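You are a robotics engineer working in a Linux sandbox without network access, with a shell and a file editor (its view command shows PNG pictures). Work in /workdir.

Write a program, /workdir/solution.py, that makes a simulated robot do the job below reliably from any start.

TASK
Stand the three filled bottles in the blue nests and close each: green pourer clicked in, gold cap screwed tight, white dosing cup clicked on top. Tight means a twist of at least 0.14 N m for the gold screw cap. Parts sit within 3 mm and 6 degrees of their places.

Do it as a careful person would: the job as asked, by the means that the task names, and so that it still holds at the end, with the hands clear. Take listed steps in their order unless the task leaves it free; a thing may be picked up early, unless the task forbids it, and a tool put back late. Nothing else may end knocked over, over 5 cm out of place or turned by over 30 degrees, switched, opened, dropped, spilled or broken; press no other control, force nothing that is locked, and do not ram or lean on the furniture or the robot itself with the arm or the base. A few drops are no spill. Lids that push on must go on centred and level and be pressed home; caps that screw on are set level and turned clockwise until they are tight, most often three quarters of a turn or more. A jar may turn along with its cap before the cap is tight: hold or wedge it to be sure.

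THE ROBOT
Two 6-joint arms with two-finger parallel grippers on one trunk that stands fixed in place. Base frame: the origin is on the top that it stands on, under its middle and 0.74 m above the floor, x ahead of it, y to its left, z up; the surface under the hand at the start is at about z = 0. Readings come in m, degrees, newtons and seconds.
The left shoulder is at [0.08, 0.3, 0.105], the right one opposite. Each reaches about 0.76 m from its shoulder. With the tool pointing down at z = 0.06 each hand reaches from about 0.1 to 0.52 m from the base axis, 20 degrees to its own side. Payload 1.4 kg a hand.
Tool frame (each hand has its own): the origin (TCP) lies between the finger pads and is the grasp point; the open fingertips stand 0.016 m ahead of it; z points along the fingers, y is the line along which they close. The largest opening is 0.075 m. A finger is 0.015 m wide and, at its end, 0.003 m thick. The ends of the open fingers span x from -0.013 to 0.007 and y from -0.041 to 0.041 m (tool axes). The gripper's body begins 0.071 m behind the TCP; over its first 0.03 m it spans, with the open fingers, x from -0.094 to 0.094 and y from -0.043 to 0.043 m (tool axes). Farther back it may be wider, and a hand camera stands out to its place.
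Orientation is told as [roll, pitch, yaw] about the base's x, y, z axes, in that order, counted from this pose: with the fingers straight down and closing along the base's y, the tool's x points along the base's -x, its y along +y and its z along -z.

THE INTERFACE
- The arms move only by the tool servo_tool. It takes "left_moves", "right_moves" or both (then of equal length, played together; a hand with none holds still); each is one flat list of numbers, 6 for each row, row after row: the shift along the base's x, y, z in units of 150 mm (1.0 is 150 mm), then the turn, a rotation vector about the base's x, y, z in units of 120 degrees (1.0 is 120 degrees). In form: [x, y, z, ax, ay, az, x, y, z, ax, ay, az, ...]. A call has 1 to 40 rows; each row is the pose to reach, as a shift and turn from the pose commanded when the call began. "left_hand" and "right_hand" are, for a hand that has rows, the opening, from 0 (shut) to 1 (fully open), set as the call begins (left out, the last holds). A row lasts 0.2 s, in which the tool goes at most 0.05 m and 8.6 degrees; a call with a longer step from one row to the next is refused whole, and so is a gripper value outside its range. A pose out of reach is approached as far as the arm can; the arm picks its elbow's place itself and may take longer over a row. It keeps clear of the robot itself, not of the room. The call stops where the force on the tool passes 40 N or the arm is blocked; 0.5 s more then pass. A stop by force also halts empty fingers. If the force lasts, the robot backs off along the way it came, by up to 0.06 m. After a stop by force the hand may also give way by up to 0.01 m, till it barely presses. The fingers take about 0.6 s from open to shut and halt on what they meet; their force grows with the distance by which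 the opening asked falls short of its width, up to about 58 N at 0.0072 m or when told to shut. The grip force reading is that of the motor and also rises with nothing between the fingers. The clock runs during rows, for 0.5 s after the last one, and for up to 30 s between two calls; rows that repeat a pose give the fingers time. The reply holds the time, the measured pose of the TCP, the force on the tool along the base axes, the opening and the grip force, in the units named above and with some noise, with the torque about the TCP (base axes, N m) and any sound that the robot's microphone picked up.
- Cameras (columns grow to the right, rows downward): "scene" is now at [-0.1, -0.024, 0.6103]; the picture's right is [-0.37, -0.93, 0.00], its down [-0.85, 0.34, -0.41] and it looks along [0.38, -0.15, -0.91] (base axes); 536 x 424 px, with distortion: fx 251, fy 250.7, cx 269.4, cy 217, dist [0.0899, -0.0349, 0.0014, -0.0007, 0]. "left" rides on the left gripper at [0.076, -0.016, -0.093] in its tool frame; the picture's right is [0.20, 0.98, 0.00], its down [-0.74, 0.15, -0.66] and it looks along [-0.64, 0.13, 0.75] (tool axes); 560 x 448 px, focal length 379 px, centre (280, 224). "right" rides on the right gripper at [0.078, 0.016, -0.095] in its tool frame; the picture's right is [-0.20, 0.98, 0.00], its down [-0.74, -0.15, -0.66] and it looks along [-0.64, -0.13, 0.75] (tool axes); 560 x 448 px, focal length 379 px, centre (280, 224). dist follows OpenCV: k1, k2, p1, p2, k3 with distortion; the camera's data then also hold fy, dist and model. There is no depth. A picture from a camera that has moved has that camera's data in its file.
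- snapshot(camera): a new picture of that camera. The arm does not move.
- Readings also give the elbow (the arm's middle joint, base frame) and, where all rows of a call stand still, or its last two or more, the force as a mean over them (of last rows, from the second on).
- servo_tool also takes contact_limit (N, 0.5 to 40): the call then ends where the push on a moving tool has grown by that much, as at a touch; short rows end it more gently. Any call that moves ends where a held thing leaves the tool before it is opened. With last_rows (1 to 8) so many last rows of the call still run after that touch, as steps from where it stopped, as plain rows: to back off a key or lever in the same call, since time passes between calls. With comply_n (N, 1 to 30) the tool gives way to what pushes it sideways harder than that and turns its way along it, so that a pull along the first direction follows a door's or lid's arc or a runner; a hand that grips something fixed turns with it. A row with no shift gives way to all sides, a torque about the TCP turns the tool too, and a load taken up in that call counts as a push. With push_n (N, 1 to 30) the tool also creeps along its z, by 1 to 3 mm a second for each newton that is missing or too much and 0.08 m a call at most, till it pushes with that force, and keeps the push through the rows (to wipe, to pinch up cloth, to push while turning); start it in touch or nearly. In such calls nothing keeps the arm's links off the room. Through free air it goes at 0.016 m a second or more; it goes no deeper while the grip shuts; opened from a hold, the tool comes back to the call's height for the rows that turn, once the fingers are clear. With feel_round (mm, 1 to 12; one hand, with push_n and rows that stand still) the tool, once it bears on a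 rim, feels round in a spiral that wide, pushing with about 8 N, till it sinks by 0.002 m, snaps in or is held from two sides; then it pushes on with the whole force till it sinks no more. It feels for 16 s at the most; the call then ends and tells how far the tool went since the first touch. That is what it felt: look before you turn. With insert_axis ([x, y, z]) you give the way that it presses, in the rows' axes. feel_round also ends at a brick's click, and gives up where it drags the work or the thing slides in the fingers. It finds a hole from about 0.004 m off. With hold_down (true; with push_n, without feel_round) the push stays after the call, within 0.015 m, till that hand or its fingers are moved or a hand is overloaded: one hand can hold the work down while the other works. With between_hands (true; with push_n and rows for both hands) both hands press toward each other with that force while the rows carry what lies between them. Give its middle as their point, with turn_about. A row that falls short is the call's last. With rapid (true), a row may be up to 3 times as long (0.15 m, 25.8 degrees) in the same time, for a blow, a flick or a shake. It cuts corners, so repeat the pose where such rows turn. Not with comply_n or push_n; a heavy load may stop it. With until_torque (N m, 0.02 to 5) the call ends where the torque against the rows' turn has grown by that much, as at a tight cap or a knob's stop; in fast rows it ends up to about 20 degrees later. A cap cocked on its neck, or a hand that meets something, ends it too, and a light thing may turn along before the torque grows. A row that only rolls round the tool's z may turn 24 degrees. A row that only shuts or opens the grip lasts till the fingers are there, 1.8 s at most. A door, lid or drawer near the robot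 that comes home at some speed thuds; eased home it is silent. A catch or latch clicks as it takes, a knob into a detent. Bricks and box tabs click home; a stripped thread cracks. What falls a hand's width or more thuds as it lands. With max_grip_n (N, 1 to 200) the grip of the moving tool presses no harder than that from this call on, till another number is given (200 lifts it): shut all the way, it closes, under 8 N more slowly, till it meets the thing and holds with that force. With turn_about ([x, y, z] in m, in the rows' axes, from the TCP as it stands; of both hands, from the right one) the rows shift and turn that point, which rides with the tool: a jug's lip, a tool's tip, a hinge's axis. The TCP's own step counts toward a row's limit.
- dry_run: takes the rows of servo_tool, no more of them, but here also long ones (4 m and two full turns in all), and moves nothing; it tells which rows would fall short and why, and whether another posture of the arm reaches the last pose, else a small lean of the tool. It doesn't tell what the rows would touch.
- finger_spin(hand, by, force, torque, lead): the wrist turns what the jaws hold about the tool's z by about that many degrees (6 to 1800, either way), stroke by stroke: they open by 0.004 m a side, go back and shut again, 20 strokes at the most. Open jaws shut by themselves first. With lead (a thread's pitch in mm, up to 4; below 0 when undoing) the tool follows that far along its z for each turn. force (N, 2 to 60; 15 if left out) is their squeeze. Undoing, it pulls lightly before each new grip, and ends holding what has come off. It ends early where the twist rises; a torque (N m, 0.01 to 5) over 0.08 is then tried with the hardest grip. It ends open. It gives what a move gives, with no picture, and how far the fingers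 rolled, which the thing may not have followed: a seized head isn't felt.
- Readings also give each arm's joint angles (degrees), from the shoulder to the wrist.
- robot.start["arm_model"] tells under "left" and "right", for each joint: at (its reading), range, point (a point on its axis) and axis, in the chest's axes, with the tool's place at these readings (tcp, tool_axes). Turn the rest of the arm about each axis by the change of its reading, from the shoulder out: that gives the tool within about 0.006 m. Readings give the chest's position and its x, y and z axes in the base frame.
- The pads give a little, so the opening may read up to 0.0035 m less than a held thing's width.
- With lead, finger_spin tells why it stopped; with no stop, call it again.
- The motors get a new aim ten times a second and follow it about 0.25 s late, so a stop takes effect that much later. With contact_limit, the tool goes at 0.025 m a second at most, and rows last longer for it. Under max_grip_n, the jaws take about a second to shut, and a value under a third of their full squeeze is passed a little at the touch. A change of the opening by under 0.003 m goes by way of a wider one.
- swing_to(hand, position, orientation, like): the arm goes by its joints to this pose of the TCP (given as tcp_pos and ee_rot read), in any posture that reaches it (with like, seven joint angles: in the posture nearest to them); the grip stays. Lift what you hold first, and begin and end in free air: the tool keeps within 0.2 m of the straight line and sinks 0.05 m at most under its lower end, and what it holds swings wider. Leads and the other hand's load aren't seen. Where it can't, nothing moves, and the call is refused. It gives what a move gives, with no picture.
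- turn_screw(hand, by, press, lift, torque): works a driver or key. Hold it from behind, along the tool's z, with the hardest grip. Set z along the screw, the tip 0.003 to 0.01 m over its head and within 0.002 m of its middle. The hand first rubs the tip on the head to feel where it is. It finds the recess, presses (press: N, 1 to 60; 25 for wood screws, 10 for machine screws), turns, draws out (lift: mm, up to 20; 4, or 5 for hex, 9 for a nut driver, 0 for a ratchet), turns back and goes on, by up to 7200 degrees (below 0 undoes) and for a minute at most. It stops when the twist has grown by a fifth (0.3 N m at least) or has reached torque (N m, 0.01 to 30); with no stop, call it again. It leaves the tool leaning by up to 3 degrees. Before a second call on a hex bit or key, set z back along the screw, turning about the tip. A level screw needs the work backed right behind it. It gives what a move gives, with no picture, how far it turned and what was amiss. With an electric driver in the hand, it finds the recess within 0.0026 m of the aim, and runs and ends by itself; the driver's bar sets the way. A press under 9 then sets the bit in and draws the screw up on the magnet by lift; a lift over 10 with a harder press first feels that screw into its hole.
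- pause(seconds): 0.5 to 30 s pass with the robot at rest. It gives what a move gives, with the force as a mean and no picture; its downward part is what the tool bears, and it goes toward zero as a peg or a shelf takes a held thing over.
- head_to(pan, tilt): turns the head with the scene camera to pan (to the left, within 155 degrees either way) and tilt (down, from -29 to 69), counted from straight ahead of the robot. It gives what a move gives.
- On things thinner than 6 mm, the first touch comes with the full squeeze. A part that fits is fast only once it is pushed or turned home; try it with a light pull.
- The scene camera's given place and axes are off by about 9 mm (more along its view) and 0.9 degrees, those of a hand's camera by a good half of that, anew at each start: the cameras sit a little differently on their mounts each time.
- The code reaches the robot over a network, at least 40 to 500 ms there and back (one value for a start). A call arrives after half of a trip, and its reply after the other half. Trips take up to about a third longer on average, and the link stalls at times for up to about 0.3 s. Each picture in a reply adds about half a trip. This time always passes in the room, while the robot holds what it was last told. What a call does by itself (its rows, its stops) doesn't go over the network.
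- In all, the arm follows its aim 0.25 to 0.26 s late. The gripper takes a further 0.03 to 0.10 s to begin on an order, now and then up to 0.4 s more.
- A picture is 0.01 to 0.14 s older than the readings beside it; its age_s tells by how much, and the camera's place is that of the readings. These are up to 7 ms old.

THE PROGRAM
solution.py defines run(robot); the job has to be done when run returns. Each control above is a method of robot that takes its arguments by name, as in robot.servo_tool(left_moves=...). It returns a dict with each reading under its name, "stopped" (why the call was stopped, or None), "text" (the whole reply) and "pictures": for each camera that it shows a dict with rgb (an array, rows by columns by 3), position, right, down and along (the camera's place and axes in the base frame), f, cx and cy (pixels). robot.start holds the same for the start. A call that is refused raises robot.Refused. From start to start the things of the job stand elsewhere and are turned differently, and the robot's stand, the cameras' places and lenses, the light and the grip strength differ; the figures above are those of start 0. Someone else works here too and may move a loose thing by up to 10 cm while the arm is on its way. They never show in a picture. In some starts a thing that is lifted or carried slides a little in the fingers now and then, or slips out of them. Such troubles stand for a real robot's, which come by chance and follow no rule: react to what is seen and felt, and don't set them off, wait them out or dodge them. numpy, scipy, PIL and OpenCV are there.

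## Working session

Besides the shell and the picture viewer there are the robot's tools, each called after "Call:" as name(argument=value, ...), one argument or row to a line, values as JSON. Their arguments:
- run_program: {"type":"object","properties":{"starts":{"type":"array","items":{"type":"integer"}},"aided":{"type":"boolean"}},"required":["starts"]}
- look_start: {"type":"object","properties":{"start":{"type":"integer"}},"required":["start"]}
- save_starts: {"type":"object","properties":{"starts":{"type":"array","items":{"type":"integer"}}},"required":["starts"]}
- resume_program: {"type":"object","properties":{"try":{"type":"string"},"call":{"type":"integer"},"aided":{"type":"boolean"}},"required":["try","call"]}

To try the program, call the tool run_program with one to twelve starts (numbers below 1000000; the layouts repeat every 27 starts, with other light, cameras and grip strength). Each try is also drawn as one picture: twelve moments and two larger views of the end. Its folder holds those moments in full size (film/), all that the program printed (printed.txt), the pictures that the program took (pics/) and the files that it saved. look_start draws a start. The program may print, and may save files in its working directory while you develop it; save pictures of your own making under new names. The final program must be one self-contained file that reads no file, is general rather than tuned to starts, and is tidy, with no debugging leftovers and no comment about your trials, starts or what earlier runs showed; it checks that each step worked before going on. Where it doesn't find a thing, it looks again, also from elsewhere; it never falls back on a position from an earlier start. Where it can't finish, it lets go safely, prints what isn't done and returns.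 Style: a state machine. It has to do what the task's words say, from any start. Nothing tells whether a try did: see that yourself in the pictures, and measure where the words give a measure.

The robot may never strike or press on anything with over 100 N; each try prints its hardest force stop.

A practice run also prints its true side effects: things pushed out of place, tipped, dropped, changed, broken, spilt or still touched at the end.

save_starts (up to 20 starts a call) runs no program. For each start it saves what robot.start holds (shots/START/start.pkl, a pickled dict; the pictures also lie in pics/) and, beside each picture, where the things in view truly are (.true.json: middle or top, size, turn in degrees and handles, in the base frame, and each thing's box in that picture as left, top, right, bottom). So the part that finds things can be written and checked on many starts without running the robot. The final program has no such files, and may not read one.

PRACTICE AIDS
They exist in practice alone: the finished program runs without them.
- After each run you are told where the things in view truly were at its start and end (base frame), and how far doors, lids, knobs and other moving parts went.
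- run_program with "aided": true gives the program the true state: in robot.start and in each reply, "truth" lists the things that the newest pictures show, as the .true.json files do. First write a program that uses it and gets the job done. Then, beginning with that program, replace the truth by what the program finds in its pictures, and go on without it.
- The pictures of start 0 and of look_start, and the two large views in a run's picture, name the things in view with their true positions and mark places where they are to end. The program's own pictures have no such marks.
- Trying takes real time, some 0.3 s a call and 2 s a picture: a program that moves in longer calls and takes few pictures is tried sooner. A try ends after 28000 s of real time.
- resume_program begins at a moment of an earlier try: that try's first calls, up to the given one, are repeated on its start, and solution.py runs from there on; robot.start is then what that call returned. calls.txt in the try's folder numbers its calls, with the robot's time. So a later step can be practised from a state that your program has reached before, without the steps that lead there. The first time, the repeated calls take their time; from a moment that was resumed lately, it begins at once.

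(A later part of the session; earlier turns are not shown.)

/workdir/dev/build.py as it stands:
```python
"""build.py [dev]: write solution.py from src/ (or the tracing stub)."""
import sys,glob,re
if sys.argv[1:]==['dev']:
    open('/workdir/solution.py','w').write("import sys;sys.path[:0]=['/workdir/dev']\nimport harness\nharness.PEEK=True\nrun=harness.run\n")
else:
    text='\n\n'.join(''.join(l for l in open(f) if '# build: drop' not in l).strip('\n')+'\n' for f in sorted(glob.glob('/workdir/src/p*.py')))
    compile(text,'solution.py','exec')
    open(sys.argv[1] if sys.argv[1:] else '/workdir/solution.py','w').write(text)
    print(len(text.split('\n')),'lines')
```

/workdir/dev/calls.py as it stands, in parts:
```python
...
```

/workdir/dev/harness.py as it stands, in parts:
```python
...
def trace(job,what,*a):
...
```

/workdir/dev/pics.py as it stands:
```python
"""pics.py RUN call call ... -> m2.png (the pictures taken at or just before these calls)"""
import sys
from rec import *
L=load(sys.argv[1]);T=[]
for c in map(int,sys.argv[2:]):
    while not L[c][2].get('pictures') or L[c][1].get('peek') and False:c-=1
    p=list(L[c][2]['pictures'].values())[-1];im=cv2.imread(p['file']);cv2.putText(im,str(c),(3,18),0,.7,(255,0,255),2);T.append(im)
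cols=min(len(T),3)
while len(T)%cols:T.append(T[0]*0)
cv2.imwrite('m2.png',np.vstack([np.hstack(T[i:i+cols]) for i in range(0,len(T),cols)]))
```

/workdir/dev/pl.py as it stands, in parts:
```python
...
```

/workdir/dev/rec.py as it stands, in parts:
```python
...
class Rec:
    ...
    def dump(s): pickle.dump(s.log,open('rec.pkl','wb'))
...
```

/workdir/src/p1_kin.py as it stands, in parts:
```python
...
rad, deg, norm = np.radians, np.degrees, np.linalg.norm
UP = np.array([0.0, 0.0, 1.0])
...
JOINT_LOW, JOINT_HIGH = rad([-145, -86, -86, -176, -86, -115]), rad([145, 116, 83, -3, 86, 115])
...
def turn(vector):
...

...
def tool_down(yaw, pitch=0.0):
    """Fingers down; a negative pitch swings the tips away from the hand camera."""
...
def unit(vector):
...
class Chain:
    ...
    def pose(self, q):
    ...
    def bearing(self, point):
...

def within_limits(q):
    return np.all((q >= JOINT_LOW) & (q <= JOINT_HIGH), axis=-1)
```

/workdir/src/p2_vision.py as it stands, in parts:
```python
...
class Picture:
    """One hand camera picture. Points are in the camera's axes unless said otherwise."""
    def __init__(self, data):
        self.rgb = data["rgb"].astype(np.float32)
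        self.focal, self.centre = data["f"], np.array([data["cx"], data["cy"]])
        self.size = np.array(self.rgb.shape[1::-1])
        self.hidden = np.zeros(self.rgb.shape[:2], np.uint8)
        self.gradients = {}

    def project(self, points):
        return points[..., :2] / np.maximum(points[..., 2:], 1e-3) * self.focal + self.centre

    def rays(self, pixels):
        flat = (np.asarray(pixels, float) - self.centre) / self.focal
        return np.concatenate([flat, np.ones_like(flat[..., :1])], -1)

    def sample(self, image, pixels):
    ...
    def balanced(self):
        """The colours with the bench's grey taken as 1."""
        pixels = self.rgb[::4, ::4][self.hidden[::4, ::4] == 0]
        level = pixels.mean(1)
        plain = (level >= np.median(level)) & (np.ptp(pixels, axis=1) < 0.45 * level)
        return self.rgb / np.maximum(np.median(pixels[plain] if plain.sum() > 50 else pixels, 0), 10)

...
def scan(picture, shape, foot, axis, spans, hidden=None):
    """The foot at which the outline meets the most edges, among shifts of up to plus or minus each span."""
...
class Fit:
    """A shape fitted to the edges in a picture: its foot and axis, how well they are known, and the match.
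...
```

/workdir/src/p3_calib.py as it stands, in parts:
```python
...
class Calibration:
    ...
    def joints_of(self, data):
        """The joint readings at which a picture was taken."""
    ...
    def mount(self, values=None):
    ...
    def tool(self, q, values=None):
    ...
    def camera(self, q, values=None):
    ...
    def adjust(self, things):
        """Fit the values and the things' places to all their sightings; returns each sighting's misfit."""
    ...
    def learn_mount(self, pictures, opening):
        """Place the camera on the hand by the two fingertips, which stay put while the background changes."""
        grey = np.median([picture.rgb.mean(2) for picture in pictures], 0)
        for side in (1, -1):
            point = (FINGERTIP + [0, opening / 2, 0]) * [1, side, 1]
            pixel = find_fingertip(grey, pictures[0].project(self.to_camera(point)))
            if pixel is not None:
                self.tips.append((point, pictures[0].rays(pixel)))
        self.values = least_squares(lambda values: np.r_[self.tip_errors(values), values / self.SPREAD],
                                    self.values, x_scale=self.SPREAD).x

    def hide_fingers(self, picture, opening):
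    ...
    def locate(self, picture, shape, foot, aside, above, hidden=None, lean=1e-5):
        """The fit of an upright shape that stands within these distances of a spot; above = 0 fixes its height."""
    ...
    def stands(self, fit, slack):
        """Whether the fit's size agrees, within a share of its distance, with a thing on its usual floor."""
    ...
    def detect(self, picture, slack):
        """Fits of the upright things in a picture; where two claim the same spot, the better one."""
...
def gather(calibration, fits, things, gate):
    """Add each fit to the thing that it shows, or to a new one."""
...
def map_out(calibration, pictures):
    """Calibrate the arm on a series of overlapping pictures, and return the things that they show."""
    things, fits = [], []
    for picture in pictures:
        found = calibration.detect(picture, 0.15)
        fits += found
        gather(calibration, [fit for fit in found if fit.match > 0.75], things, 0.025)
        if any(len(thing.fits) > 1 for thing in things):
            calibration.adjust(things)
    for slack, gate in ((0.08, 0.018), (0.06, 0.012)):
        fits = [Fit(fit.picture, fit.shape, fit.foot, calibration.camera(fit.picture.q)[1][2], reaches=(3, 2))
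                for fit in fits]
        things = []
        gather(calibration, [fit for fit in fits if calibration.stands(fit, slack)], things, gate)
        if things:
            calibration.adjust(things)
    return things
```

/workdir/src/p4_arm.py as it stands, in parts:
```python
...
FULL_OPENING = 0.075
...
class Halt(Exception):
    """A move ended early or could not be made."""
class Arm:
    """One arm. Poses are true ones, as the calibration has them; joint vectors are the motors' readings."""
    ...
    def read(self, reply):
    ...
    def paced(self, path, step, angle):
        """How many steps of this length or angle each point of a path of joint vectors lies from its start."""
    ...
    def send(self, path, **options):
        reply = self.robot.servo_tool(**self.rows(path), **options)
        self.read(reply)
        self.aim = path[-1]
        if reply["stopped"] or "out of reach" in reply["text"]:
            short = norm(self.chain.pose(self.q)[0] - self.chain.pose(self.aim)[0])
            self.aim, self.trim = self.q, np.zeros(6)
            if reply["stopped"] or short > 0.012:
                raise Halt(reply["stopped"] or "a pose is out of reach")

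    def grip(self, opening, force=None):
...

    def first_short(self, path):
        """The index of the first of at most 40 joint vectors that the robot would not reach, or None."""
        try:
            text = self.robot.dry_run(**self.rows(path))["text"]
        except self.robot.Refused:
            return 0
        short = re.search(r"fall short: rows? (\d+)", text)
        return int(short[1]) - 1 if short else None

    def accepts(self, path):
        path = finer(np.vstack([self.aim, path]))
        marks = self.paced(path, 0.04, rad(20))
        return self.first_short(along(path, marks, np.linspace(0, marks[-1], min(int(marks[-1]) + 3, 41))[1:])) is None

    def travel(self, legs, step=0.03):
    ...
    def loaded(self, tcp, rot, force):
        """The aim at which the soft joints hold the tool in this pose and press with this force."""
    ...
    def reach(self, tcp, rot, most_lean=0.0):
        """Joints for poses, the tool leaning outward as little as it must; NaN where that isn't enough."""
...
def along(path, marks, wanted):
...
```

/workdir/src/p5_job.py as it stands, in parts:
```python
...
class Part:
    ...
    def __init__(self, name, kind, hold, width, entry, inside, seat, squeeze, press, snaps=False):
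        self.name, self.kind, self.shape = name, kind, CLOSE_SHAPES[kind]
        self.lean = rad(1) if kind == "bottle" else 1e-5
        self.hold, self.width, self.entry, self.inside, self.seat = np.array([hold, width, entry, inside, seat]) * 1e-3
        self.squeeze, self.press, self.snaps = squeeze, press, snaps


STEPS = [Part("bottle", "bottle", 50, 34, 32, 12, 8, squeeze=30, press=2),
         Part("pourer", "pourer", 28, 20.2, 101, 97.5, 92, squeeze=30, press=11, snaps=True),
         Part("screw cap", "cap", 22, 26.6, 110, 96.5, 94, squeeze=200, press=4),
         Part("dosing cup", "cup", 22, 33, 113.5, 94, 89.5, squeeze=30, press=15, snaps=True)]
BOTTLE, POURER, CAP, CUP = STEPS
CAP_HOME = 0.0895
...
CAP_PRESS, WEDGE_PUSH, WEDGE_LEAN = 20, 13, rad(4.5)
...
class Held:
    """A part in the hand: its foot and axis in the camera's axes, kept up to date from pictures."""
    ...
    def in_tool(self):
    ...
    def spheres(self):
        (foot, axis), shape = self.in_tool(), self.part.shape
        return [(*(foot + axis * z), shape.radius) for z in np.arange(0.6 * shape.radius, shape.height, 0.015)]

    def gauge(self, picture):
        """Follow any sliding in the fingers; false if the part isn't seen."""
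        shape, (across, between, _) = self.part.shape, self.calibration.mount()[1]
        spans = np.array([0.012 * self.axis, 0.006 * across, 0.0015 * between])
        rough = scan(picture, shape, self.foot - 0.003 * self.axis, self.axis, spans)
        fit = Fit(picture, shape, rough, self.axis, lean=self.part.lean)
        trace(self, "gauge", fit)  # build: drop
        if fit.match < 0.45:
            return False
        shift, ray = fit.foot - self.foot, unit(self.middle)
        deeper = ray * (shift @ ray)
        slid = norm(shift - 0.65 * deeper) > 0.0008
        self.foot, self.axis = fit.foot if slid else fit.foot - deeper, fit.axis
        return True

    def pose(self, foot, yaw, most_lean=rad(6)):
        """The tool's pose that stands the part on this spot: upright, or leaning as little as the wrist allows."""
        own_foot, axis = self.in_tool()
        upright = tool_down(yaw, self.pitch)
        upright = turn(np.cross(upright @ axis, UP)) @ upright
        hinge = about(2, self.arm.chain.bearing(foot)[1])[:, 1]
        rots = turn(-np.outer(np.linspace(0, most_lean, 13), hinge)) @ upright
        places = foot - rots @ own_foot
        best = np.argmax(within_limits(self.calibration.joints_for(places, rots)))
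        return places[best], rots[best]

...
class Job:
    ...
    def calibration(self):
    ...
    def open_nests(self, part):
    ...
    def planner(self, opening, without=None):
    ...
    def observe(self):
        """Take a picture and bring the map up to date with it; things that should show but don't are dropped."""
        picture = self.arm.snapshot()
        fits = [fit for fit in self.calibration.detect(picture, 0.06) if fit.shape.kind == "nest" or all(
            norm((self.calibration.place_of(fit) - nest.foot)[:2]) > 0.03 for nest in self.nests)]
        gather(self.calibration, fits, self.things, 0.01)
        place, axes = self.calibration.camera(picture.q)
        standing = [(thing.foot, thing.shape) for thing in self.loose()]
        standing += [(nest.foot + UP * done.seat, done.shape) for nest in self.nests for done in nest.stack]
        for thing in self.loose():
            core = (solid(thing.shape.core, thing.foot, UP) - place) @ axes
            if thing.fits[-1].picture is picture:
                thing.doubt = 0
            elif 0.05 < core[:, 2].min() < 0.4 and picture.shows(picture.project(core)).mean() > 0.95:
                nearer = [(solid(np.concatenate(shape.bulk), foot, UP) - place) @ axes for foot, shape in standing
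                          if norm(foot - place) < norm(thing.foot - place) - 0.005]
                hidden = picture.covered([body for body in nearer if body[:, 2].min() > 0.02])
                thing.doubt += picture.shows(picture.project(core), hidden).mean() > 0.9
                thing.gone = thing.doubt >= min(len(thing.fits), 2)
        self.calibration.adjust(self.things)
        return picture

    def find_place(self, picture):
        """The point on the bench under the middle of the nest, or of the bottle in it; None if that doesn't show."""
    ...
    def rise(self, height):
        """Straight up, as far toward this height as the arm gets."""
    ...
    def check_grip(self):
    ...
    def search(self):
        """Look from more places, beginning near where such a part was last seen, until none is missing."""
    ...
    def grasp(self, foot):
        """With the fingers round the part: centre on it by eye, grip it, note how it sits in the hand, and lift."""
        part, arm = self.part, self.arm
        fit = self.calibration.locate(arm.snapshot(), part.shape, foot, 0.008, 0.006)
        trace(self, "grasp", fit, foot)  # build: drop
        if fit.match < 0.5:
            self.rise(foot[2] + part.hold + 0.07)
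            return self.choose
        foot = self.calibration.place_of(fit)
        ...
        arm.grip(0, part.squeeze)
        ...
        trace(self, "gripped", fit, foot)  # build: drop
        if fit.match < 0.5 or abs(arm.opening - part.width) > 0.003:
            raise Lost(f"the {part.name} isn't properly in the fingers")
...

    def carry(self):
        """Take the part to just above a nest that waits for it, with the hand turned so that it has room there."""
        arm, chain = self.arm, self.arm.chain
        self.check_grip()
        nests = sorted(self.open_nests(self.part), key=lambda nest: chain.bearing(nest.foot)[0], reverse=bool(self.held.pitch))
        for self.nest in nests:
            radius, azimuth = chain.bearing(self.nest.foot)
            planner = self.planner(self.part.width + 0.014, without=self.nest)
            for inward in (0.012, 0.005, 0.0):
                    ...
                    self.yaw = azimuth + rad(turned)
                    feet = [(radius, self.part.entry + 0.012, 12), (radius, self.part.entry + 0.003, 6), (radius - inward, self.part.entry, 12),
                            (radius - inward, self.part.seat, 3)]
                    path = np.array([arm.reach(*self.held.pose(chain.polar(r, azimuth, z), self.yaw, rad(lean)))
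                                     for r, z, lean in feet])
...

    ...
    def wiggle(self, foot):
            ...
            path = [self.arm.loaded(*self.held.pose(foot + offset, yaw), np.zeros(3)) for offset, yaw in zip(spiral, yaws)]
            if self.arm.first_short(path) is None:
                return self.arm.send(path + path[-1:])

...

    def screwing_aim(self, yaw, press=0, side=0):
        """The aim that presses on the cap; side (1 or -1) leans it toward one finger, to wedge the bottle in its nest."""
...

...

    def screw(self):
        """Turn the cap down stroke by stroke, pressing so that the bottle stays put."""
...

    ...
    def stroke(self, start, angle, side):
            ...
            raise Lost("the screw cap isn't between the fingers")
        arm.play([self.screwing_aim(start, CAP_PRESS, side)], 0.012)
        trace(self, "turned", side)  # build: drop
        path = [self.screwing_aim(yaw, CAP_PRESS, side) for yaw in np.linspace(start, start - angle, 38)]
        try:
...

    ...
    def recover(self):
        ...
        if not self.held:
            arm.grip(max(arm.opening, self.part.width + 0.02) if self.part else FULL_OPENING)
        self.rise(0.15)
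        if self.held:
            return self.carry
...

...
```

View /workdir/dev/m2.png

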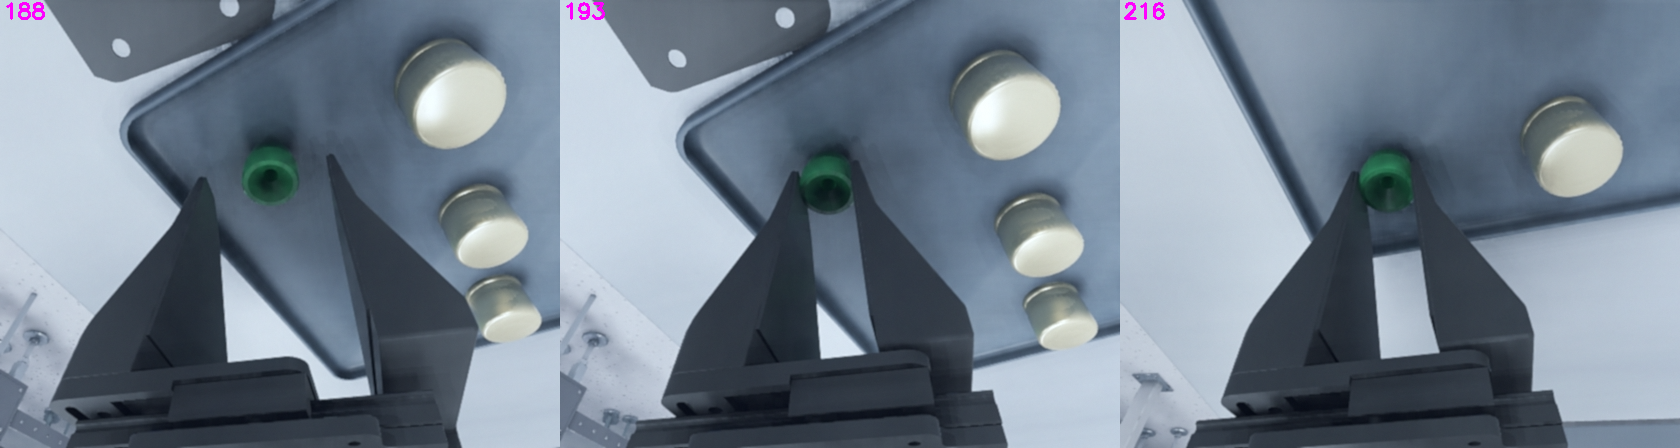

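```bash
cd /workdir; python - <<'E'
import re
def sub(f,a,b):
    s=open(f).read();assert s.count(a)==1,(f,a,s.count(a));open(f,'w').write(s.replace(a,b))
f='src/p2_vision.py'
sub(f,'''        self.rgb = data["rgb"].astype(np.float32)
''','''        self.rgb = np.array(data["rgb"], np.uint8)
''')
sub(f,'''        self.gradients = {}

''','''        self.gradients = {}

    def release(self):
        """Drop the images derived from the picture; they are worked out again if they are needed."""
        self.gradients = {}
        for name in ("balanced", "tints"):
            self.__dict__.pop(name, None)

''')
sub(f,'''        pixels = self.rgb[::4, ::4][self.hidden[::4, ::4] == 0]
''','''        pixels = self.rgb[::4, ::4][self.hidden[::4, ::4] == 0].astype(np.float32)
''')
f='src/p3_calib.py'
sub(f,'''        found = calibration.detect(picture, 0.15)
        fits += found
''','''        found = calibration.detect(picture, 0.15)
        picture.release()
        fits.append(found)
''')
sub(f,'''        fits = [Fit(fit.picture, fit.shape, fit.foot, calibration.camera(fit.picture.q)[1][2], reaches=(3, 2))
                for fit in fits]
        things = []
        gather(calibration, [fit for fit in fits if calibration.stands(fit, slack)], things, gate)
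''','''        things = []
        for picture, found in zip(pictures, fits):
            up = calibration.camera(picture.q)[1][2]
            found[:] = [Fit(picture, fit.shape, fit.foot, up, reaches=(3, 2)) for fit in found]
            picture.release()
            gather(calibration, [fit for fit in found if calibration.stands(fit, slack)], things, gate)
''')
sub(f,'''grey = np.median([picture.rgb.mean(2) for picture in pictures], 0)''','''grey = np.median([picture.rgb.mean(2, np.float32) for picture in pictures], 0)''')
f='src/p4_arm.py'
sub(f,'''        reply = self.robot.servo_tool(**self.rows(path), **options)
        self.read(reply)
        self.aim = path[-1]
        if reply["stopped"] or "out of reach" in reply["text"]:
            short = norm(self.chain.pose(self.q)[0] - self.chain.pose(self.aim)[0])
            self.aim, self.trim = self.q, np.zeros(6)
            if reply["stopped"] or short > 0.012:
                raise Halt(reply["stopped"] or "a pose is out of reach")
''','''        """One call. A stop leaves the aim where the tool is; a row out of reach leaves it as near as it came."""
        reply = self.robot.servo_tool(**self.rows(path), **options)
        self.read(reply)
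        before, self.aim = np.vstack([self.aim, path]), path[-1]
        if reply["stopped"]:
            self.aim, self.trim = self.q, np.zeros(6)
            raise Halt(reply["stopped"])
        short = re.search(r"out of reach.*?\\(row (\\d+):.*?short by ([\\d.]+) m and ([\\d.]+)", reply["text"])
        if short:
            ends = before[int(short[1]) - 1:][:2]
            missed = max(float(short[2]) / 0.004, float(short[3])) / self.paced(ends, 0.004, rad(1))[-1]
            self.aim = ends[1] + (ends[0] - ends[1]) * min(missed, 1)
            if self.paced(np.array([self.aim, path[-1]]), 0.012, rad(6))[-1] > 1:
                raise Halt("a pose is out of reach")
''')
sub(f,'''    def first_short(self, path):
        """The index of the first of at most 40 joint vectors that the robot would not reach, or None."""
        try:
            text = self.robot.dry_run(**self.rows(path))["text"]
        except self.robot.Refused:
            return 0
        short = re.search(r"fall short: rows? (\\d+)", text)
        return int(short[1]) - 1 if short else None
''','''    def allowed(self, path):
        """Which of at most 40 joint vectors the robot would reach, going through them in turn."""
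        path = np.asarray(path)
        reached = np.cumprod(within_limits(path, rad(0.8))) > 0
        if reached.any():
            try:
                text = self.robot.dry_run(**self.rows(path[reached]))["text"]
            except self.robot.Refused:
                return reached & False
            for rows in re.findall(r"fall short: rows? ([\\d, ]+)", text):
                reached[[int(row) - 1 for row in re.findall(r"\\d+", rows)]] = False
        return reached
''')
sub(f,'''        return self.first_short(along(path, marks, np.linspace(0, marks[-1], min(int(marks[-1]) + 3, 41))[1:])) is None
''','''        return self.allowed(along(path, marks, np.linspace(0, marks[-1], min(int(marks[-1]) + 3, 41))[1:])).all()
''')
f='src/p1_kin.py'
sub(f,'''def within_limits(q):
    return np.all((q >= JOINT_LOW) & (q <= JOINT_HIGH), axis=-1)''','''def within_limits(q, slack=0.0):
    return np.all((q >= JOINT_LOW - slack) & (q <= JOINT_HIGH + slack), axis=-1)''')
f='src/p5_job.py'
sub(f,'if self.arm.first_short(path) is None:','if self.arm.allowed(path).all():')
sub(f,'''        self.calibration.adjust(self.things)
        return picture
''','''        self.calibration.adjust(self.things)
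        picture.release()
        return picture
''')
sub(f,'if fit.match < 0.5 or abs(arm.opening - part.width) > 0.003:','if fit.match < 0.3 or abs(arm.opening - part.width) > 0.003:')
s=open(f).read()
a=s.index('    def screwing_aim');b=s.index('    def screw(self)')
s=s[:a]+'''    def screwing_aim(self, yaw, load=0.0, side=0, inward=0.0):
        """The aim for a hand at the cap; a load of 1 presses on it, and side (1 or -1) then leans it toward one finger,
        to wedge the bottle in its nest. The hand keeps a little away from the arm's base, where room is scarce."""
        outward = unit((self.spot - self.arm.chain.base) * [1, 1, 0])
        sideways = tool_down(yaw)[:, 1] * side * load
        tcp = self.spot + UP * (CAP_HOME + CAP.hold + 0.002) + 0.006 * sideways + (0.002 - inward) * outward
        rot = turn(np.cross(UP, sideways) * WEDGE_LEAN) @ tool_down(yaw)
        return self.arm.loaded(tcp, rot, WEDGE_PUSH * sideways + load * (2 * outward - CAP_PRESS * UP))

    def stroke_range(self, side):
        """The highest and lowest yaw of the longest stroke that the hand can get to and make."""
        turns = rad(np.arange(0, 200, 5))
        for inward in (0.003, 0.001):
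            usable = []
            for sense in (-1, 1):
                free, *pressed = (self.arm.allowed([self.screwing_aim(yaw, load, side, inward) for yaw in self.yaw + sense * turns])
                                  for load in (0, 0.4, 1))
                usable = np.r_[usable[:0:-1], np.cumprod(free) * np.all(pressed, 0)]
            yaws = self.yaw + np.r_[-turns[:0:-1], turns]
            firsts, ends = np.flatnonzero(np.diff(np.r_[0, usable, 0])).reshape(-1, 2).T
            high, low = max(zip(yaws[ends - 1], yaws[firsts]), key=lambda span: span[0] - span[1], default=(self.yaw,) * 2)
            trace(self, "range", high, low)  # build: drop
            if high - low > rad(28):
                break
        return high, low

'''+s[b:]
s=s.replace('self.screwing_aim(start, CAP_PRESS, side)','self.screwing_aim(start, 1, side)').replace('self.screwing_aim(yaw, CAP_PRESS, side)','self.screwing_aim(yaw, 1, side)')
a=s.index('    def gauge');b=s.index('    def pose(self, foot, yaw')
s=s[:a]+'''    def gauge(self, picture):
        """Follow any sliding or tipping in the fingers; false if the part isn't seen."""
        shape, (across, between, _) = self.part.shape, self.calibration.mount()[1]

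        def look(tilt, slide):
            axis = turn(between * tilt) @ self.axis
            foot = self.middle - axis * (shape.middle + 0.6 * slide)
            spans = np.array([slide * axis, 0.4 * slide * across, 0.0015 * between])
            return Fit(picture, shape, scan(picture, shape, foot, axis, spans), axis, lean=self.part.lean)

        fit = look(0, 0.008)
        if fit.match < 0.85 or norm(fit.foot - self.foot) > 0.003:
            tilts = rad(np.arange(-12, 13, 3) if self.part is BOTTLE else np.array([0, -14, -7, 7, 14]))
            looks = [fit] + [look(tilt, self.part.hold * 0.5) for tilt in tilts]
            fit = looks[np.argmax([fit.match for fit in looks] - (0.02 if self.part is BOTTLE else 0.12) * (np.r_[0, tilts] != 0))]
        trace(self, "gauge", fit)  # build: drop
        if fit.match < 0.35:
            return False
        shift, ray = fit.foot - self.foot, unit(self.middle)
        deeper = ray * (shift @ ray)
        slid = norm(shift - 0.65 * deeper) > 0.0008
        self.foot, self.axis = fit.foot if slid else fit.foot - deeper, fit.axis
        return True

'''+s[b:]
s=s.replace('''            arm.grip(max(arm.opening, self.part.width + 0.02) if self.part else FULL_OPENING)
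''','''            arm.grip(max(arm.opening, self.part.width + 0.02) if self.part else FULL_OPENING)
            arm.aim, arm.trim = arm.q, np.zeros(6)
''')
open(f,'w').write(s)
E
cd dev; cat > g5.py <<'E'
"""offline gauge test on a recorded run: g5.py RUN kind gripcall calls..."""
from pl import *
import time
np.set_printoptions(precision=1,suppress=True,linewidth=200)
def setup(run):
    L=load(run);S=[d for n,kw,d in L if n=='snapshot'][:19];h=list(S[0]['pictures'])[0];fn=f'/tmp/cal_{run}.pkl'
    arm=Arm(type('R',(),dict(start=L[0][2])),h);cal=arm.calibration
    def pic(i):
        p=L[i][2]['pictures'][h];p['rgb']=rgb(p);x=Picture(p);x.q=cal.joints_of(p)
        op=next(d[h+'_opening'] for n,kw,d in L[i::-1] if h+'_opening' in d);cal.hide_fingers(x,op);return x
    if os.path.exists(fn):cal.values,cal.tips=pickle.load(open(fn,'rb'))
    else:
        I=[i for i,l in enumerate(L) if l[0]=='snapshot'][:19];P=[pic(i) for i in I];cal.learn_mount(P,.075);map_out(cal,[pic(i) for i in I]);pickle.dump((cal.values,cal.tips),open(fn,'wb'))
    return L,arm,pic
if __name__=='__main__':
    run,kind=sys.argv[1:3];L,arm,pic=setup(run);cal=arm.calibration;part=next(p for p in STEPS if p.kind==kind)
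    x=pic(int(sys.argv[3]));tcp,rot=cal.tool(x.q);fit=cal.locate(x,part.shape,tcp-UP*part.hold,.006,.005,lean=part.lean);H=Held(part,arm,fit,0)
    J.trace=lambda s,w,f:print(f'  m{f.match:.2f}',end=' ')
    for c in sys.argv[4:]:
        t=time.time();H.gauge(pic(int(c)));print(c,H.in_tool()[0]*1e3,deg(H.in_tool()[1][:2]),f'{time.time()-t:.1f}s')
E
export OMP_NUM_THREADS=1; /usr/bin/time -v python g5.py 025_start15 bottle 55 65 70 75 101 153 2>&1 | grep -E "^ +m|Maximum res|Error|line"
```

```text
bash: line 281: /usr/bin/time: No such file or directory
```

```bash
cd /workdir/dev; export OMP_NUM_THREADS=1; python - <<'E'
import resource,sys,runpy
sys.argv='g5.py 025_start15 bottle 55 65 70 75 101 153'.split();runpy.run_path('g5.py',run_name='__main__');print(resource.getrusage(0).ru_maxrss/1e3,'MB')
E
sed -n 1,60p /workdir/runs/025_start15/trace.txt | grep -E "target" | head -8
```

```text
  m0.94 65 [ 1.2  0.3 75.4] [-2.  -0.9] 4.6s
  m0.88 70 [ 1.1 -0.1 75.2] [-2.6 -0.7] 0.1s
  m0.99 75 [ 4.2  0.6 74.8] [-4.7 -1.2] 3.2s
  m0.99 101 [ 4.3  0.5 74.9] [-4.9 -1.1] 0.1s
  m1.00 153 [ 4.4  0.2 75. ] [-5.1 -0.8] 0.1s
241.924 MB
  65   103   target nest m0.79 s0.70 rel nest [-1.  -0.8 -0.1]
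  70   108   target nest m0.81 s0.73 rel nest [-2.3 -0.4 -0.5]
  75   113   target nest m0.77 s0.73 rel nest [-1.6  1.4  0.7]
  80   118   target nest m0.76 s0.72 rel nest [-0.1  0.3  0.8]
  89   134   target nest m0.84 s0.72 rel nest [-0.9  0.9  1. ]
  93   138   target nest m0.79 s0.72 rel nest [-0.7  0.3  0.6]
  98   142   target nest m0.79 s0.73 rel nest [-0.5  0.5  0.6]
 101   144   target nest m0.80 s0.73 rel nest [-0.3  0.7  0.8]
```

```bash
cd /workdir; cat > dev/ed.py <<'E'
def sub(f,a,b):
    f='/workdir/src/'+dict(zip('12345',('p1_kin.py','p2_vision.py','p3_calib.py','p4_arm.py','p5_job.py')))[str(f)]
    s=open(f).read();assert s.count(a)==1,(f,a,s.count(a));open(f,'w').write(s.replace(a,b))
def swap(f,start,end,new):
    f='/workdir/src/'+dict(zip('12345',('p1_kin.py','p2_vision.py','p3_calib.py','p4_arm.py','p5_job.py')))[str(f)]
    s=open(f).read();assert s.count(start)==1,(start,s.count(start));a=s.index(start);b=s.index(end,a+1);open(f,'w').write(s[:a]+new+s[b:])
E
cd dev; python - <<'E'
from ed import *
sub(5,'''        if fit.match < 0.85 or norm(fit.foot - self.foot) > 0.003:
''','''        if fit.match < (0.92 if self.part is BOTTLE else 0.7) or norm(fit.foot - self.foot) > 0.003:
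''')
sub(5,'''        self.lean = rad(1) if kind == "bottle" else 1e-5
''','''        self.lean, self.slide = (rad(1), 0.02) if kind == "bottle" else (1e-5, 0.0)
''')
sub(5,'''        (foot, axis), shape = self.in_tool(), self.part.shape
        return [(*(foot + axis * z), shape.radius) for z in np.arange(0.6 * shape.radius, shape.height, 0.015)]
''','''        """The room that the part takes, with some to spare below it in case it slides."""
        (foot, axis), shape = self.in_tool(), self.part.shape
        lowest = 0.6 * shape.radius - max(self.part.hold + self.part.slide - foot[2], 0) * (self.part.slide > 0)
        return [(*(foot + axis * z), shape.radius) for z in np.arange(lowest, shape.height, 0.015)]
''')
sub(5,'''                    feet = [(radius, self.part.entry + 0.012, 12), (radius, self.part.entry + 0.003, 6), (radius - inward, self.part.entry, 12),
                            (radius - inward, self.part.seat, 3)]
''','''                    feet = [(radius, part.entry + part.slide + 0.012, 12), (radius, part.entry + 0.003, 6),
                            (radius - inward, part.entry, 12), (radius - inward, part.seat, 3)]
''')
sub(5,'''        arm, chain = self.arm, self.arm.chain
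        self.check_grip()
        nests = sorted(self.open_nests(self.part), key=lambda nest: chain.bearing(nest.foot)[0], reverse=bool(self.held.pitch))
''','''        part, arm, chain = self.part, self.arm, self.arm.chain
        self.check_grip()
        nests = sorted(self.open_nests(part), key=lambda nest: chain.bearing(nest.foot)[0], reverse=bool(self.held.pitch))
''')
sub(5,'planner = self.planner(self.part.width + 0.014, without=self.nest)','planner = self.planner(part.width + 0.014, without=self.nest)')
sub(5,'''        self.rise(foot[2] + part.hold + 0.07)
        return self.carry''','''        self.rise(foot[2] + part.hold + part.slide + 0.07)
        return self.carry''')
E
export OMP_NUM_THREADS=1; cat g4.py; python g4.py 2>&1 | tail -12 | cut -c1-200; python build.py dev; (for i in $(seq 200); do free -m | awk '/Mem/{print $3}'; sleep 15; done > /tmp/mem.txt 2>&1 &)
```

```text
from pl import *
for run in('018_start15','019_start16','019_start5','019_start22'):
    j=job_for(run);j.part=BOTTLE;ch=j.arm.chain;j.arm.q=j.arm.reach(j.nests[1].foot+UP*.13,tool_down(ch.bearing(j.nests[1].foot)[1]))
    for t in j.loose('bottle'):
        W=j.grasps(t);r,az=ch.bearing(t.foot)
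        for c,y,p in sorted(W)[:2]:
            t0=time.time();pl=j.planner(.06);w=pl.route(j.column(t.foot,y,p)[0]);o=''
            for q in (w if w is not None else []):
                tcp,rot=j.calibration.tool(q);a,b=ch.bearing(tcp);o+=f' ({a*100:.0f},{deg(b):.0f},{tcp[2]*100:.0f},{deg(wrap(yaw_of(rot)-b)):.0f})'
            print(run,t.foot[:2],f't{time.time()-t0:.1f}',o,w is not None and round(pl.clearance(np.vstack([j.arm.q,w])),3))
019_start5 [ 0.22 -0.05] t0.0  (24,48,15,0) (30,58,12,0) 0.019
019_start5 [ 0.22 -0.05] t0.0  (24,48,15,-15) (30,58,12,-15) 0.019
019_start5 [0.19 0.1 ] t0.0  (24,62,15,0) (40,72,15,0) (42,72,12,0) 0.019
019_start5 [0.19 0.1 ] t0.0  (24,62,15,-15) (40,72,15,-15) (42,72,12,-15) 0.018
019_start5 [ 0.06 -0.07] t0.0  (20,79,14,0) (23,89,12,0) 0.019
019_start5 [ 0.06 -0.07] t0.0  (23,89,12,-75) 0.017
019_start22 [ 0.16 -0.01] t0.0  (24,60,14,0) (30,70,13,0) 0.019
019_start22 [ 0.16 -0.01] t0.0  (24,60,14,-15) (30,70,13,-15) 0.019
019_start22 [0.29 0.15] t0.0  (36,52,15,-30) (44,62,15,-29) (51,62,12,-30) 0.019
019_start22 [0.29 0.15] t0.0  (36,52,15,-15) (44,62,15,-15) (51,62,12,-15) 0.02
019_start22 [0.29 0.05] t0.0  (32,47,15,0) (42,57,15,0) (42,57,12,0) 0.019
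019_start22 [0.29 0.05] t0.0  (32,47,15,-15) (42,57,15,-15) (42,57,12,-15) 0.019
```

Call:
run_program(
  starts=[15,0,1,2,4,5],
  aided=true,
)

```text
start 15: the program ran to its end; ended at 1465 s after 1494 calls; force stops 0; side effects: none; picture: runs/027_start15/film.png
truly, at the start (base frame, m): filled amber bottle middle [0.162, -0.018, 0.047], turned -84.0 degrees; filled amber bottle middle [0.047, 0.116, 0.047], turned -105.0 degrees; filled amber bottle middle [-0.055, -0.099, 0.047], turned -59.0 degrees; green pourer middle [0.119, -0.526, 0.013], turned 171.0 degrees; gold screw cap middle [0.184, -0.535, 0.016], turned 171.0 degrees; white dosing cup middle [0.249, -0.545, 0.017], turned 171.0 degrees; green pourer middle [0.109, -0.591, 0.013], turned 171.0 degrees; gold screw cap middle [0.174, -0.601, 0.016], turned 171.0 degrees; white dosing cup middle [0.239, -0.611, 0.017], turned 171.0 degrees; green pourer middle [0.099, -0.656, 0.013], turned 171.0 degrees; gold screw cap middle [0.164, -0.666, 0.016], turned 171.0 degrees; white dosing cup middle [0.23, -0.676, 0.017], turned 171.0 degrees; grey closure tray middle [0.174, -0.601, 0.006], turned -99.0 degrees
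truly, at the end (base frame, m): filled amber bottle middle [0.145, -0.35, 0.055], turned 130.0 degrees; filled amber bottle middle [0.144, -0.151, 0.055], turned -67.0 degrees; filled amber bottle middle [0.145, -0.25, 0.055], turned 45.0 degrees; white dosing cup middle [0.145, -0.35, 0.103], turned 178.0 degrees; white dosing cup middle [0.145, -0.25, 0.103], turned -110.0 degrees; white dosing cup middle [0.144, -0.151, 0.103], turned -84.0 degrees; grey closure tray middle [0.174, -0.601, 0.006], turned -99.0 degrees; leaflet middle [0.412, -0.16, 0.133], turned -100.0 degrees; blue keeper plate middle [0.225, 0.88, 0.02], turned -86.0 degrees
All three bottles stand closed in their nests.

start 0: the program ran to its end; ended at 1014 s after 738 calls; force stops 0; side effects: none; picture: runs/027_start0/film.png
truly, at the start (base frame, m): filled amber bottle middle [0.254, 0.073, 0.047], turned -89.0 degrees; filled amber bottle middle [0.192, 0.159, 0.047], turned -102.0 degrees; filled amber bottle middle [0.096, 0.071, 0.047], turned -64.0 degrees; green pourer middle [0.178, -0.485, 0.013], turned -173.0 degrees; gold screw cap middle [0.244, -0.477, 0.016], turned -173.0 degrees; white dosing cup middle [0.309, -0.469, 0.017], turned -173.0 degrees; green pourer middle [0.186, -0.55, 0.013], turned -173.0 degrees; gold screw cap middle [0.252, -0.543, 0.016], turned -173.0 degrees; white dosing cup middle [0.317, -0.535, 0.017], turned -173.0 degrees; green pourer middle [0.194, -0.616, 0.013], turned -173.0 degrees; gold screw cap middle [0.26, -0.608, 0.016], turned -173.0 degrees; white dosing cup middle [0.325, -0.6, 0.017], turned -173.0 degrees; grey closure tray middle [0.252, -0.543, 0.006], turned -83.0 degrees
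truly, at the end (base frame, m): filled amber bottle middle [0.194, -0.3, 0.055], turned -160.0 degrees; filled amber bottle middle [0.195, -0.201, 0.055], turned -77.0 degrees; filled amber bottle middle [0.195, -0.101, 0.055], turned -117.0 degrees; white dosing cup middle [0.194, -0.3, 0.103], turned -139.0 degrees; white dosing cup middle [0.195, -0.201, 0.103], turned -111.0 degrees; white dosing cup middle [0.195, -0.101, 0.103], turned -94.0 degrees; grey closure tray middle [0.252, -0.543, 0.006], turned -83.0 degrees; leaflet middle [0.437, -0.156, 0.133], turned -84.0 degrees
All three bottles stand closed in their nests.

start 1: the program ran to its end; ended at 1170 s after 700 calls; force stops 0; side effects: none; picture: runs/027_start1/film.png
truly, at the start (base frame, m): filled amber bottle middle [0.29, 0.414, 0.047], turned -71.0 degrees; filled amber bottle middle [0.059, 0.435, 0.047], turned -105.0 degrees; filled amber bottle middle [0.135, 0.42, 0.047], turned -114.0 degrees; green pourer middle [0.129, -0.052, 0.013], turned -168.0 degrees; gold screw cap middle [0.194, -0.039, 0.016], turned -168.0 degrees; white dosing cup middle [0.258, -0.025, 0.017], turned -168.0 degrees; green pourer middle [0.142, -0.117, 0.013], turned -168.0 degrees; gold screw cap middle [0.207, -0.103, 0.016], turned -168.0 degrees; white dosing cup middle [0.272, -0.09, 0.017], turned -168.0 degrees; green pourer middle [0.156, -0.181, 0.013], turned -168.0 degrees; gold screw cap middle [0.22, -0.168, 0.016], turned -168.0 degrees; white dosing cup middle [0.285, -0.155, 0.017], turned -168.0 degrees; leaflet middle [0.492, 0.105, 0.133], turned -94.0 degrees; grey closure tray middle [0.207, -0.103, 0.006], turned -78.0 degrees
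truly, at the end (base frame, m): filled amber bottle middle [0.195, 0.2, 0.055], turned -117.0 degrees; filled amber bottle middle [0.195, 0.099, 0.055], turned 90.0 degrees; filled amber bottle middle [0.195, 0.299, 0.055], turned -120.0 degrees; white dosing cup middle [0.195, 0.299, 0.103], turned -93.0 degrees; white dosing cup middle [0.195, 0.2, 0.103], turned -128.0 degrees; white dosing cup middle [0.195, 0.099, 0.103], turned -41.0 degrees; syrup bottle middle [0.145, -0.855, 0.048], turned -10.0 degrees; syrup bottle middle [0.07, -0.855, 0.048], turned -150.0 degrees; grey closure tray middle [0.207, -0.103, 0.006], turned -78.0 degrees; syrup bottle middle [0.22, -0.855, 0.048], turned -175.0 degrees
All three bottles stand closed in their nests.

start 2: the program ran to its end; ended at 1206 s after 789 calls; force stops 0; side effects: none; picture: runs/027_start2/film.png
truly, at the start (base frame, m): filled amber bottle middle [0.204, 0.061, 0.047], turned -53.0 degrees; filled amber bottle middle [0.268, 0.142, 0.047], turned -97.0 degrees; filled amber bottle middle [0.118, -0.03, 0.047], turned -58.0 degrees; green pourer middle [0.038, -0.507, 0.013], turned -161.0 degrees; gold screw cap middle [0.101, -0.486, 0.016], turned -161.0 degrees; white dosing cup middle [0.164, -0.465, 0.017], turned -161.0 degrees; green pourer middle [0.059, -0.57, 0.013], turned -161.0 degrees; gold screw cap middle [0.122, -0.549, 0.016], turned -161.0 degrees; white dosing cup middle [0.185, -0.528, 0.017], turned -161.0 degrees; green pourer middle [0.08, -0.632, 0.013], turned -161.0 degrees; gold screw cap middle [0.143, -0.611, 0.016], turned -161.0 degrees; white dosing cup middle [0.205, -0.591, 0.017], turned -161.0 degrees; leaflet middle [0.487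, -0.145, 0.133], turned -93.0 degrees; grey closure tray middle [0.122, -0.549, 0.006], turned -71.0 degrees
truly, at the end (base frame, m): filled amber bottle middle [0.195, -0.1, 0.055], turned -25.0 degrees; filled amber bottle middle [0.195, -0.3, 0.055], turned 152.0 degrees; white dosing cup middle [0.195, -0.3, 0.103], turned -121.0 degrees; white dosing cup middle [0.195, -0.1, 0.103], turned -64.0 degrees; grey closure tray middle [0.122, -0.549, 0.006], turned -71.0 degrees
All three bottles stand closed in their nests.

start 4: the program ran to its end; ended at 1139 s after 708 calls; force stops 0; side effects: none; picture: runs/027_start4/film.png
truly, at the start (base frame, m): filled amber bottle middle [0.211, 0.037, 0.047], turned -82.0 degrees; filled amber bottle middle [0.198, 0.142, 0.047], turned -96.0 degrees; filled amber bottle middle [0.087, 0.045, 0.047], turned -54.0 degrees; green pourer middle [0.092, -0.506, 0.013], turned -168.0 degrees; gold screw cap middle [0.157, -0.492, 0.016], turned -168.0 degrees; white dosing cup middle [0.221, -0.478, 0.017], turned -168.0 degrees; green pourer middle [0.106, -0.57, 0.013], turned -168.0 degrees; gold screw cap middle [0.171, -0.556, 0.016], turned -168.0 degrees; white dosing cup middle [0.235, -0.542, 0.017], turned -168.0 degrees; green pourer middle [0.12, -0.635, 0.013], turned -168.0 degrees; gold screw cap middle [0.185, -0.621, 0.016], turned -168.0 degrees; white dosing cup middle [0.249, -0.607, 0.017], turned -168.0 degrees; grey closure tray middle [0.171, -0.556, 0.006], turned -78.0 degrees
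truly, at the end (base frame, m): filled amber bottle middle [0.194, -0.2, 0.055], turned -136.0 degrees; filled amber bottle middle [0.195, -0.299, 0.055], turned -153.0 degrees; white dosing cup middle [0.195, -0.299, 0.103], turned -131.0 degrees; white dosing cup middle [0.194, -0.2, 0.103], turned -85.0 degrees; grey closure tray middle [0.171, -0.556, 0.006], turned -78.0 degrees; leaflet middle [0.449, -0.181, 0.133], turned -86.0 degrees
All three bottles stand closed in their nests.

start 5: the program ran to its end; ended at 1141 s after 791 calls; force stops 0; side effects: none; picture: runs/027_start5/film.png
truly, at the start (base frame, m): filled amber bottle middle [0.178, 0.099, 0.047], turned -124.0 degrees; filled amber bottle middle [0.051, -0.076, 0.047], turned -91.0 degrees; green pourer middle [0.059, -0.508, 0.013], turned 169.0 degrees; gold screw cap middle [0.124, -0.52, 0.016], turned 169.0 degrees; white dosing cup middle [0.189, -0.533, 0.017], turned 169.0 degrees; green pourer middle [0.047, -0.573, 0.013], turned 169.0 degrees; gold screw cap middle [0.111, -0.585, 0.016], turned 169.0 degrees; white dosing cup middle [0.176, -0.597, 0.017], turned 169.0 degrees; green pourer middle [0.034, -0.637, 0.013], turned 169.0 degrees; gold screw cap middle [0.099, -0.65, 0.016], turned 169.0 degrees; white dosing cup middle [0.164, -0.662, 0.017], turned 169.0 degrees; leaflet middle [0.407, -0.288, 0.133], turned -92.0 degrees; grey closure tray middle [0.111, -0.585, 0.006], turned -101.0 degrees
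truly, at the end (base frame, m): filled amber bottle middle [0.195, -0.35, 0.055], turned -165.0 degrees; filled amber bottle middle [0.195, -0.25, 0.055], turned 147.0 degrees; filled amber bottle middle [0.195, -0.15, 0.055], turned -72.0 degrees; white dosing cup middle [0.195, -0.35, 0.103], turned -165.0 degrees; white dosing cup middle [0.195, -0.25, 0.103], turned -120.0 degrees; white dosing cup middle [0.195, -0.15, 0.103], turned -87.0 degrees; grey closure tray middle [0.111, -0.585, 0.006], turned -101.0 degrees; leaflet middle [0.407, -0.288, 0.133], turned -92.0 degrees
All three bottles stand closed in their nests.
call 287 heard: pop
```

```bash
cd /workdir; sort -n /tmp/mem.txt | tail -1; python dev/summ.py 027; cp -r src dev/src_027; python dev/build.py /workdir/dev/sol_027.py
```

```text
1310
027_start0 [search] B B Bww P P P CsssTs CsssTs Cww^sssTs D Dw Dww turn [536, 534, 533]
027_start1  B B Bw Pww Pw P(-10) CsssTs CsssTs CwsssTs D Dww Dww turn [540, 535, 532]
027_start15  B[search] B[down] B[down] B[down] Bww^ww^ww^ww^ B P P P Cs8Ts Cs7Ts CwwsssTs D Dww Dww^w turn [540, 541, 539]
027_start2  Bww^ww^ B B P P P Cws5Ts Cs4Ts Cs4Ts Dw Dw D turn [540, 534, 536]
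027_start4 [search] B B B P Pw P CsssTs CsssTs Cws4Ts Dww^ Dw D turn [533, 528, 536]
027_start5  B B B P P P Cww^ww^ww^ww^ww^ww^ww^s4Ts Cs4Ts Cs4Ts D D D turn [541, 540, 534]
     !! call 287 heard: pop
1468 lines
```

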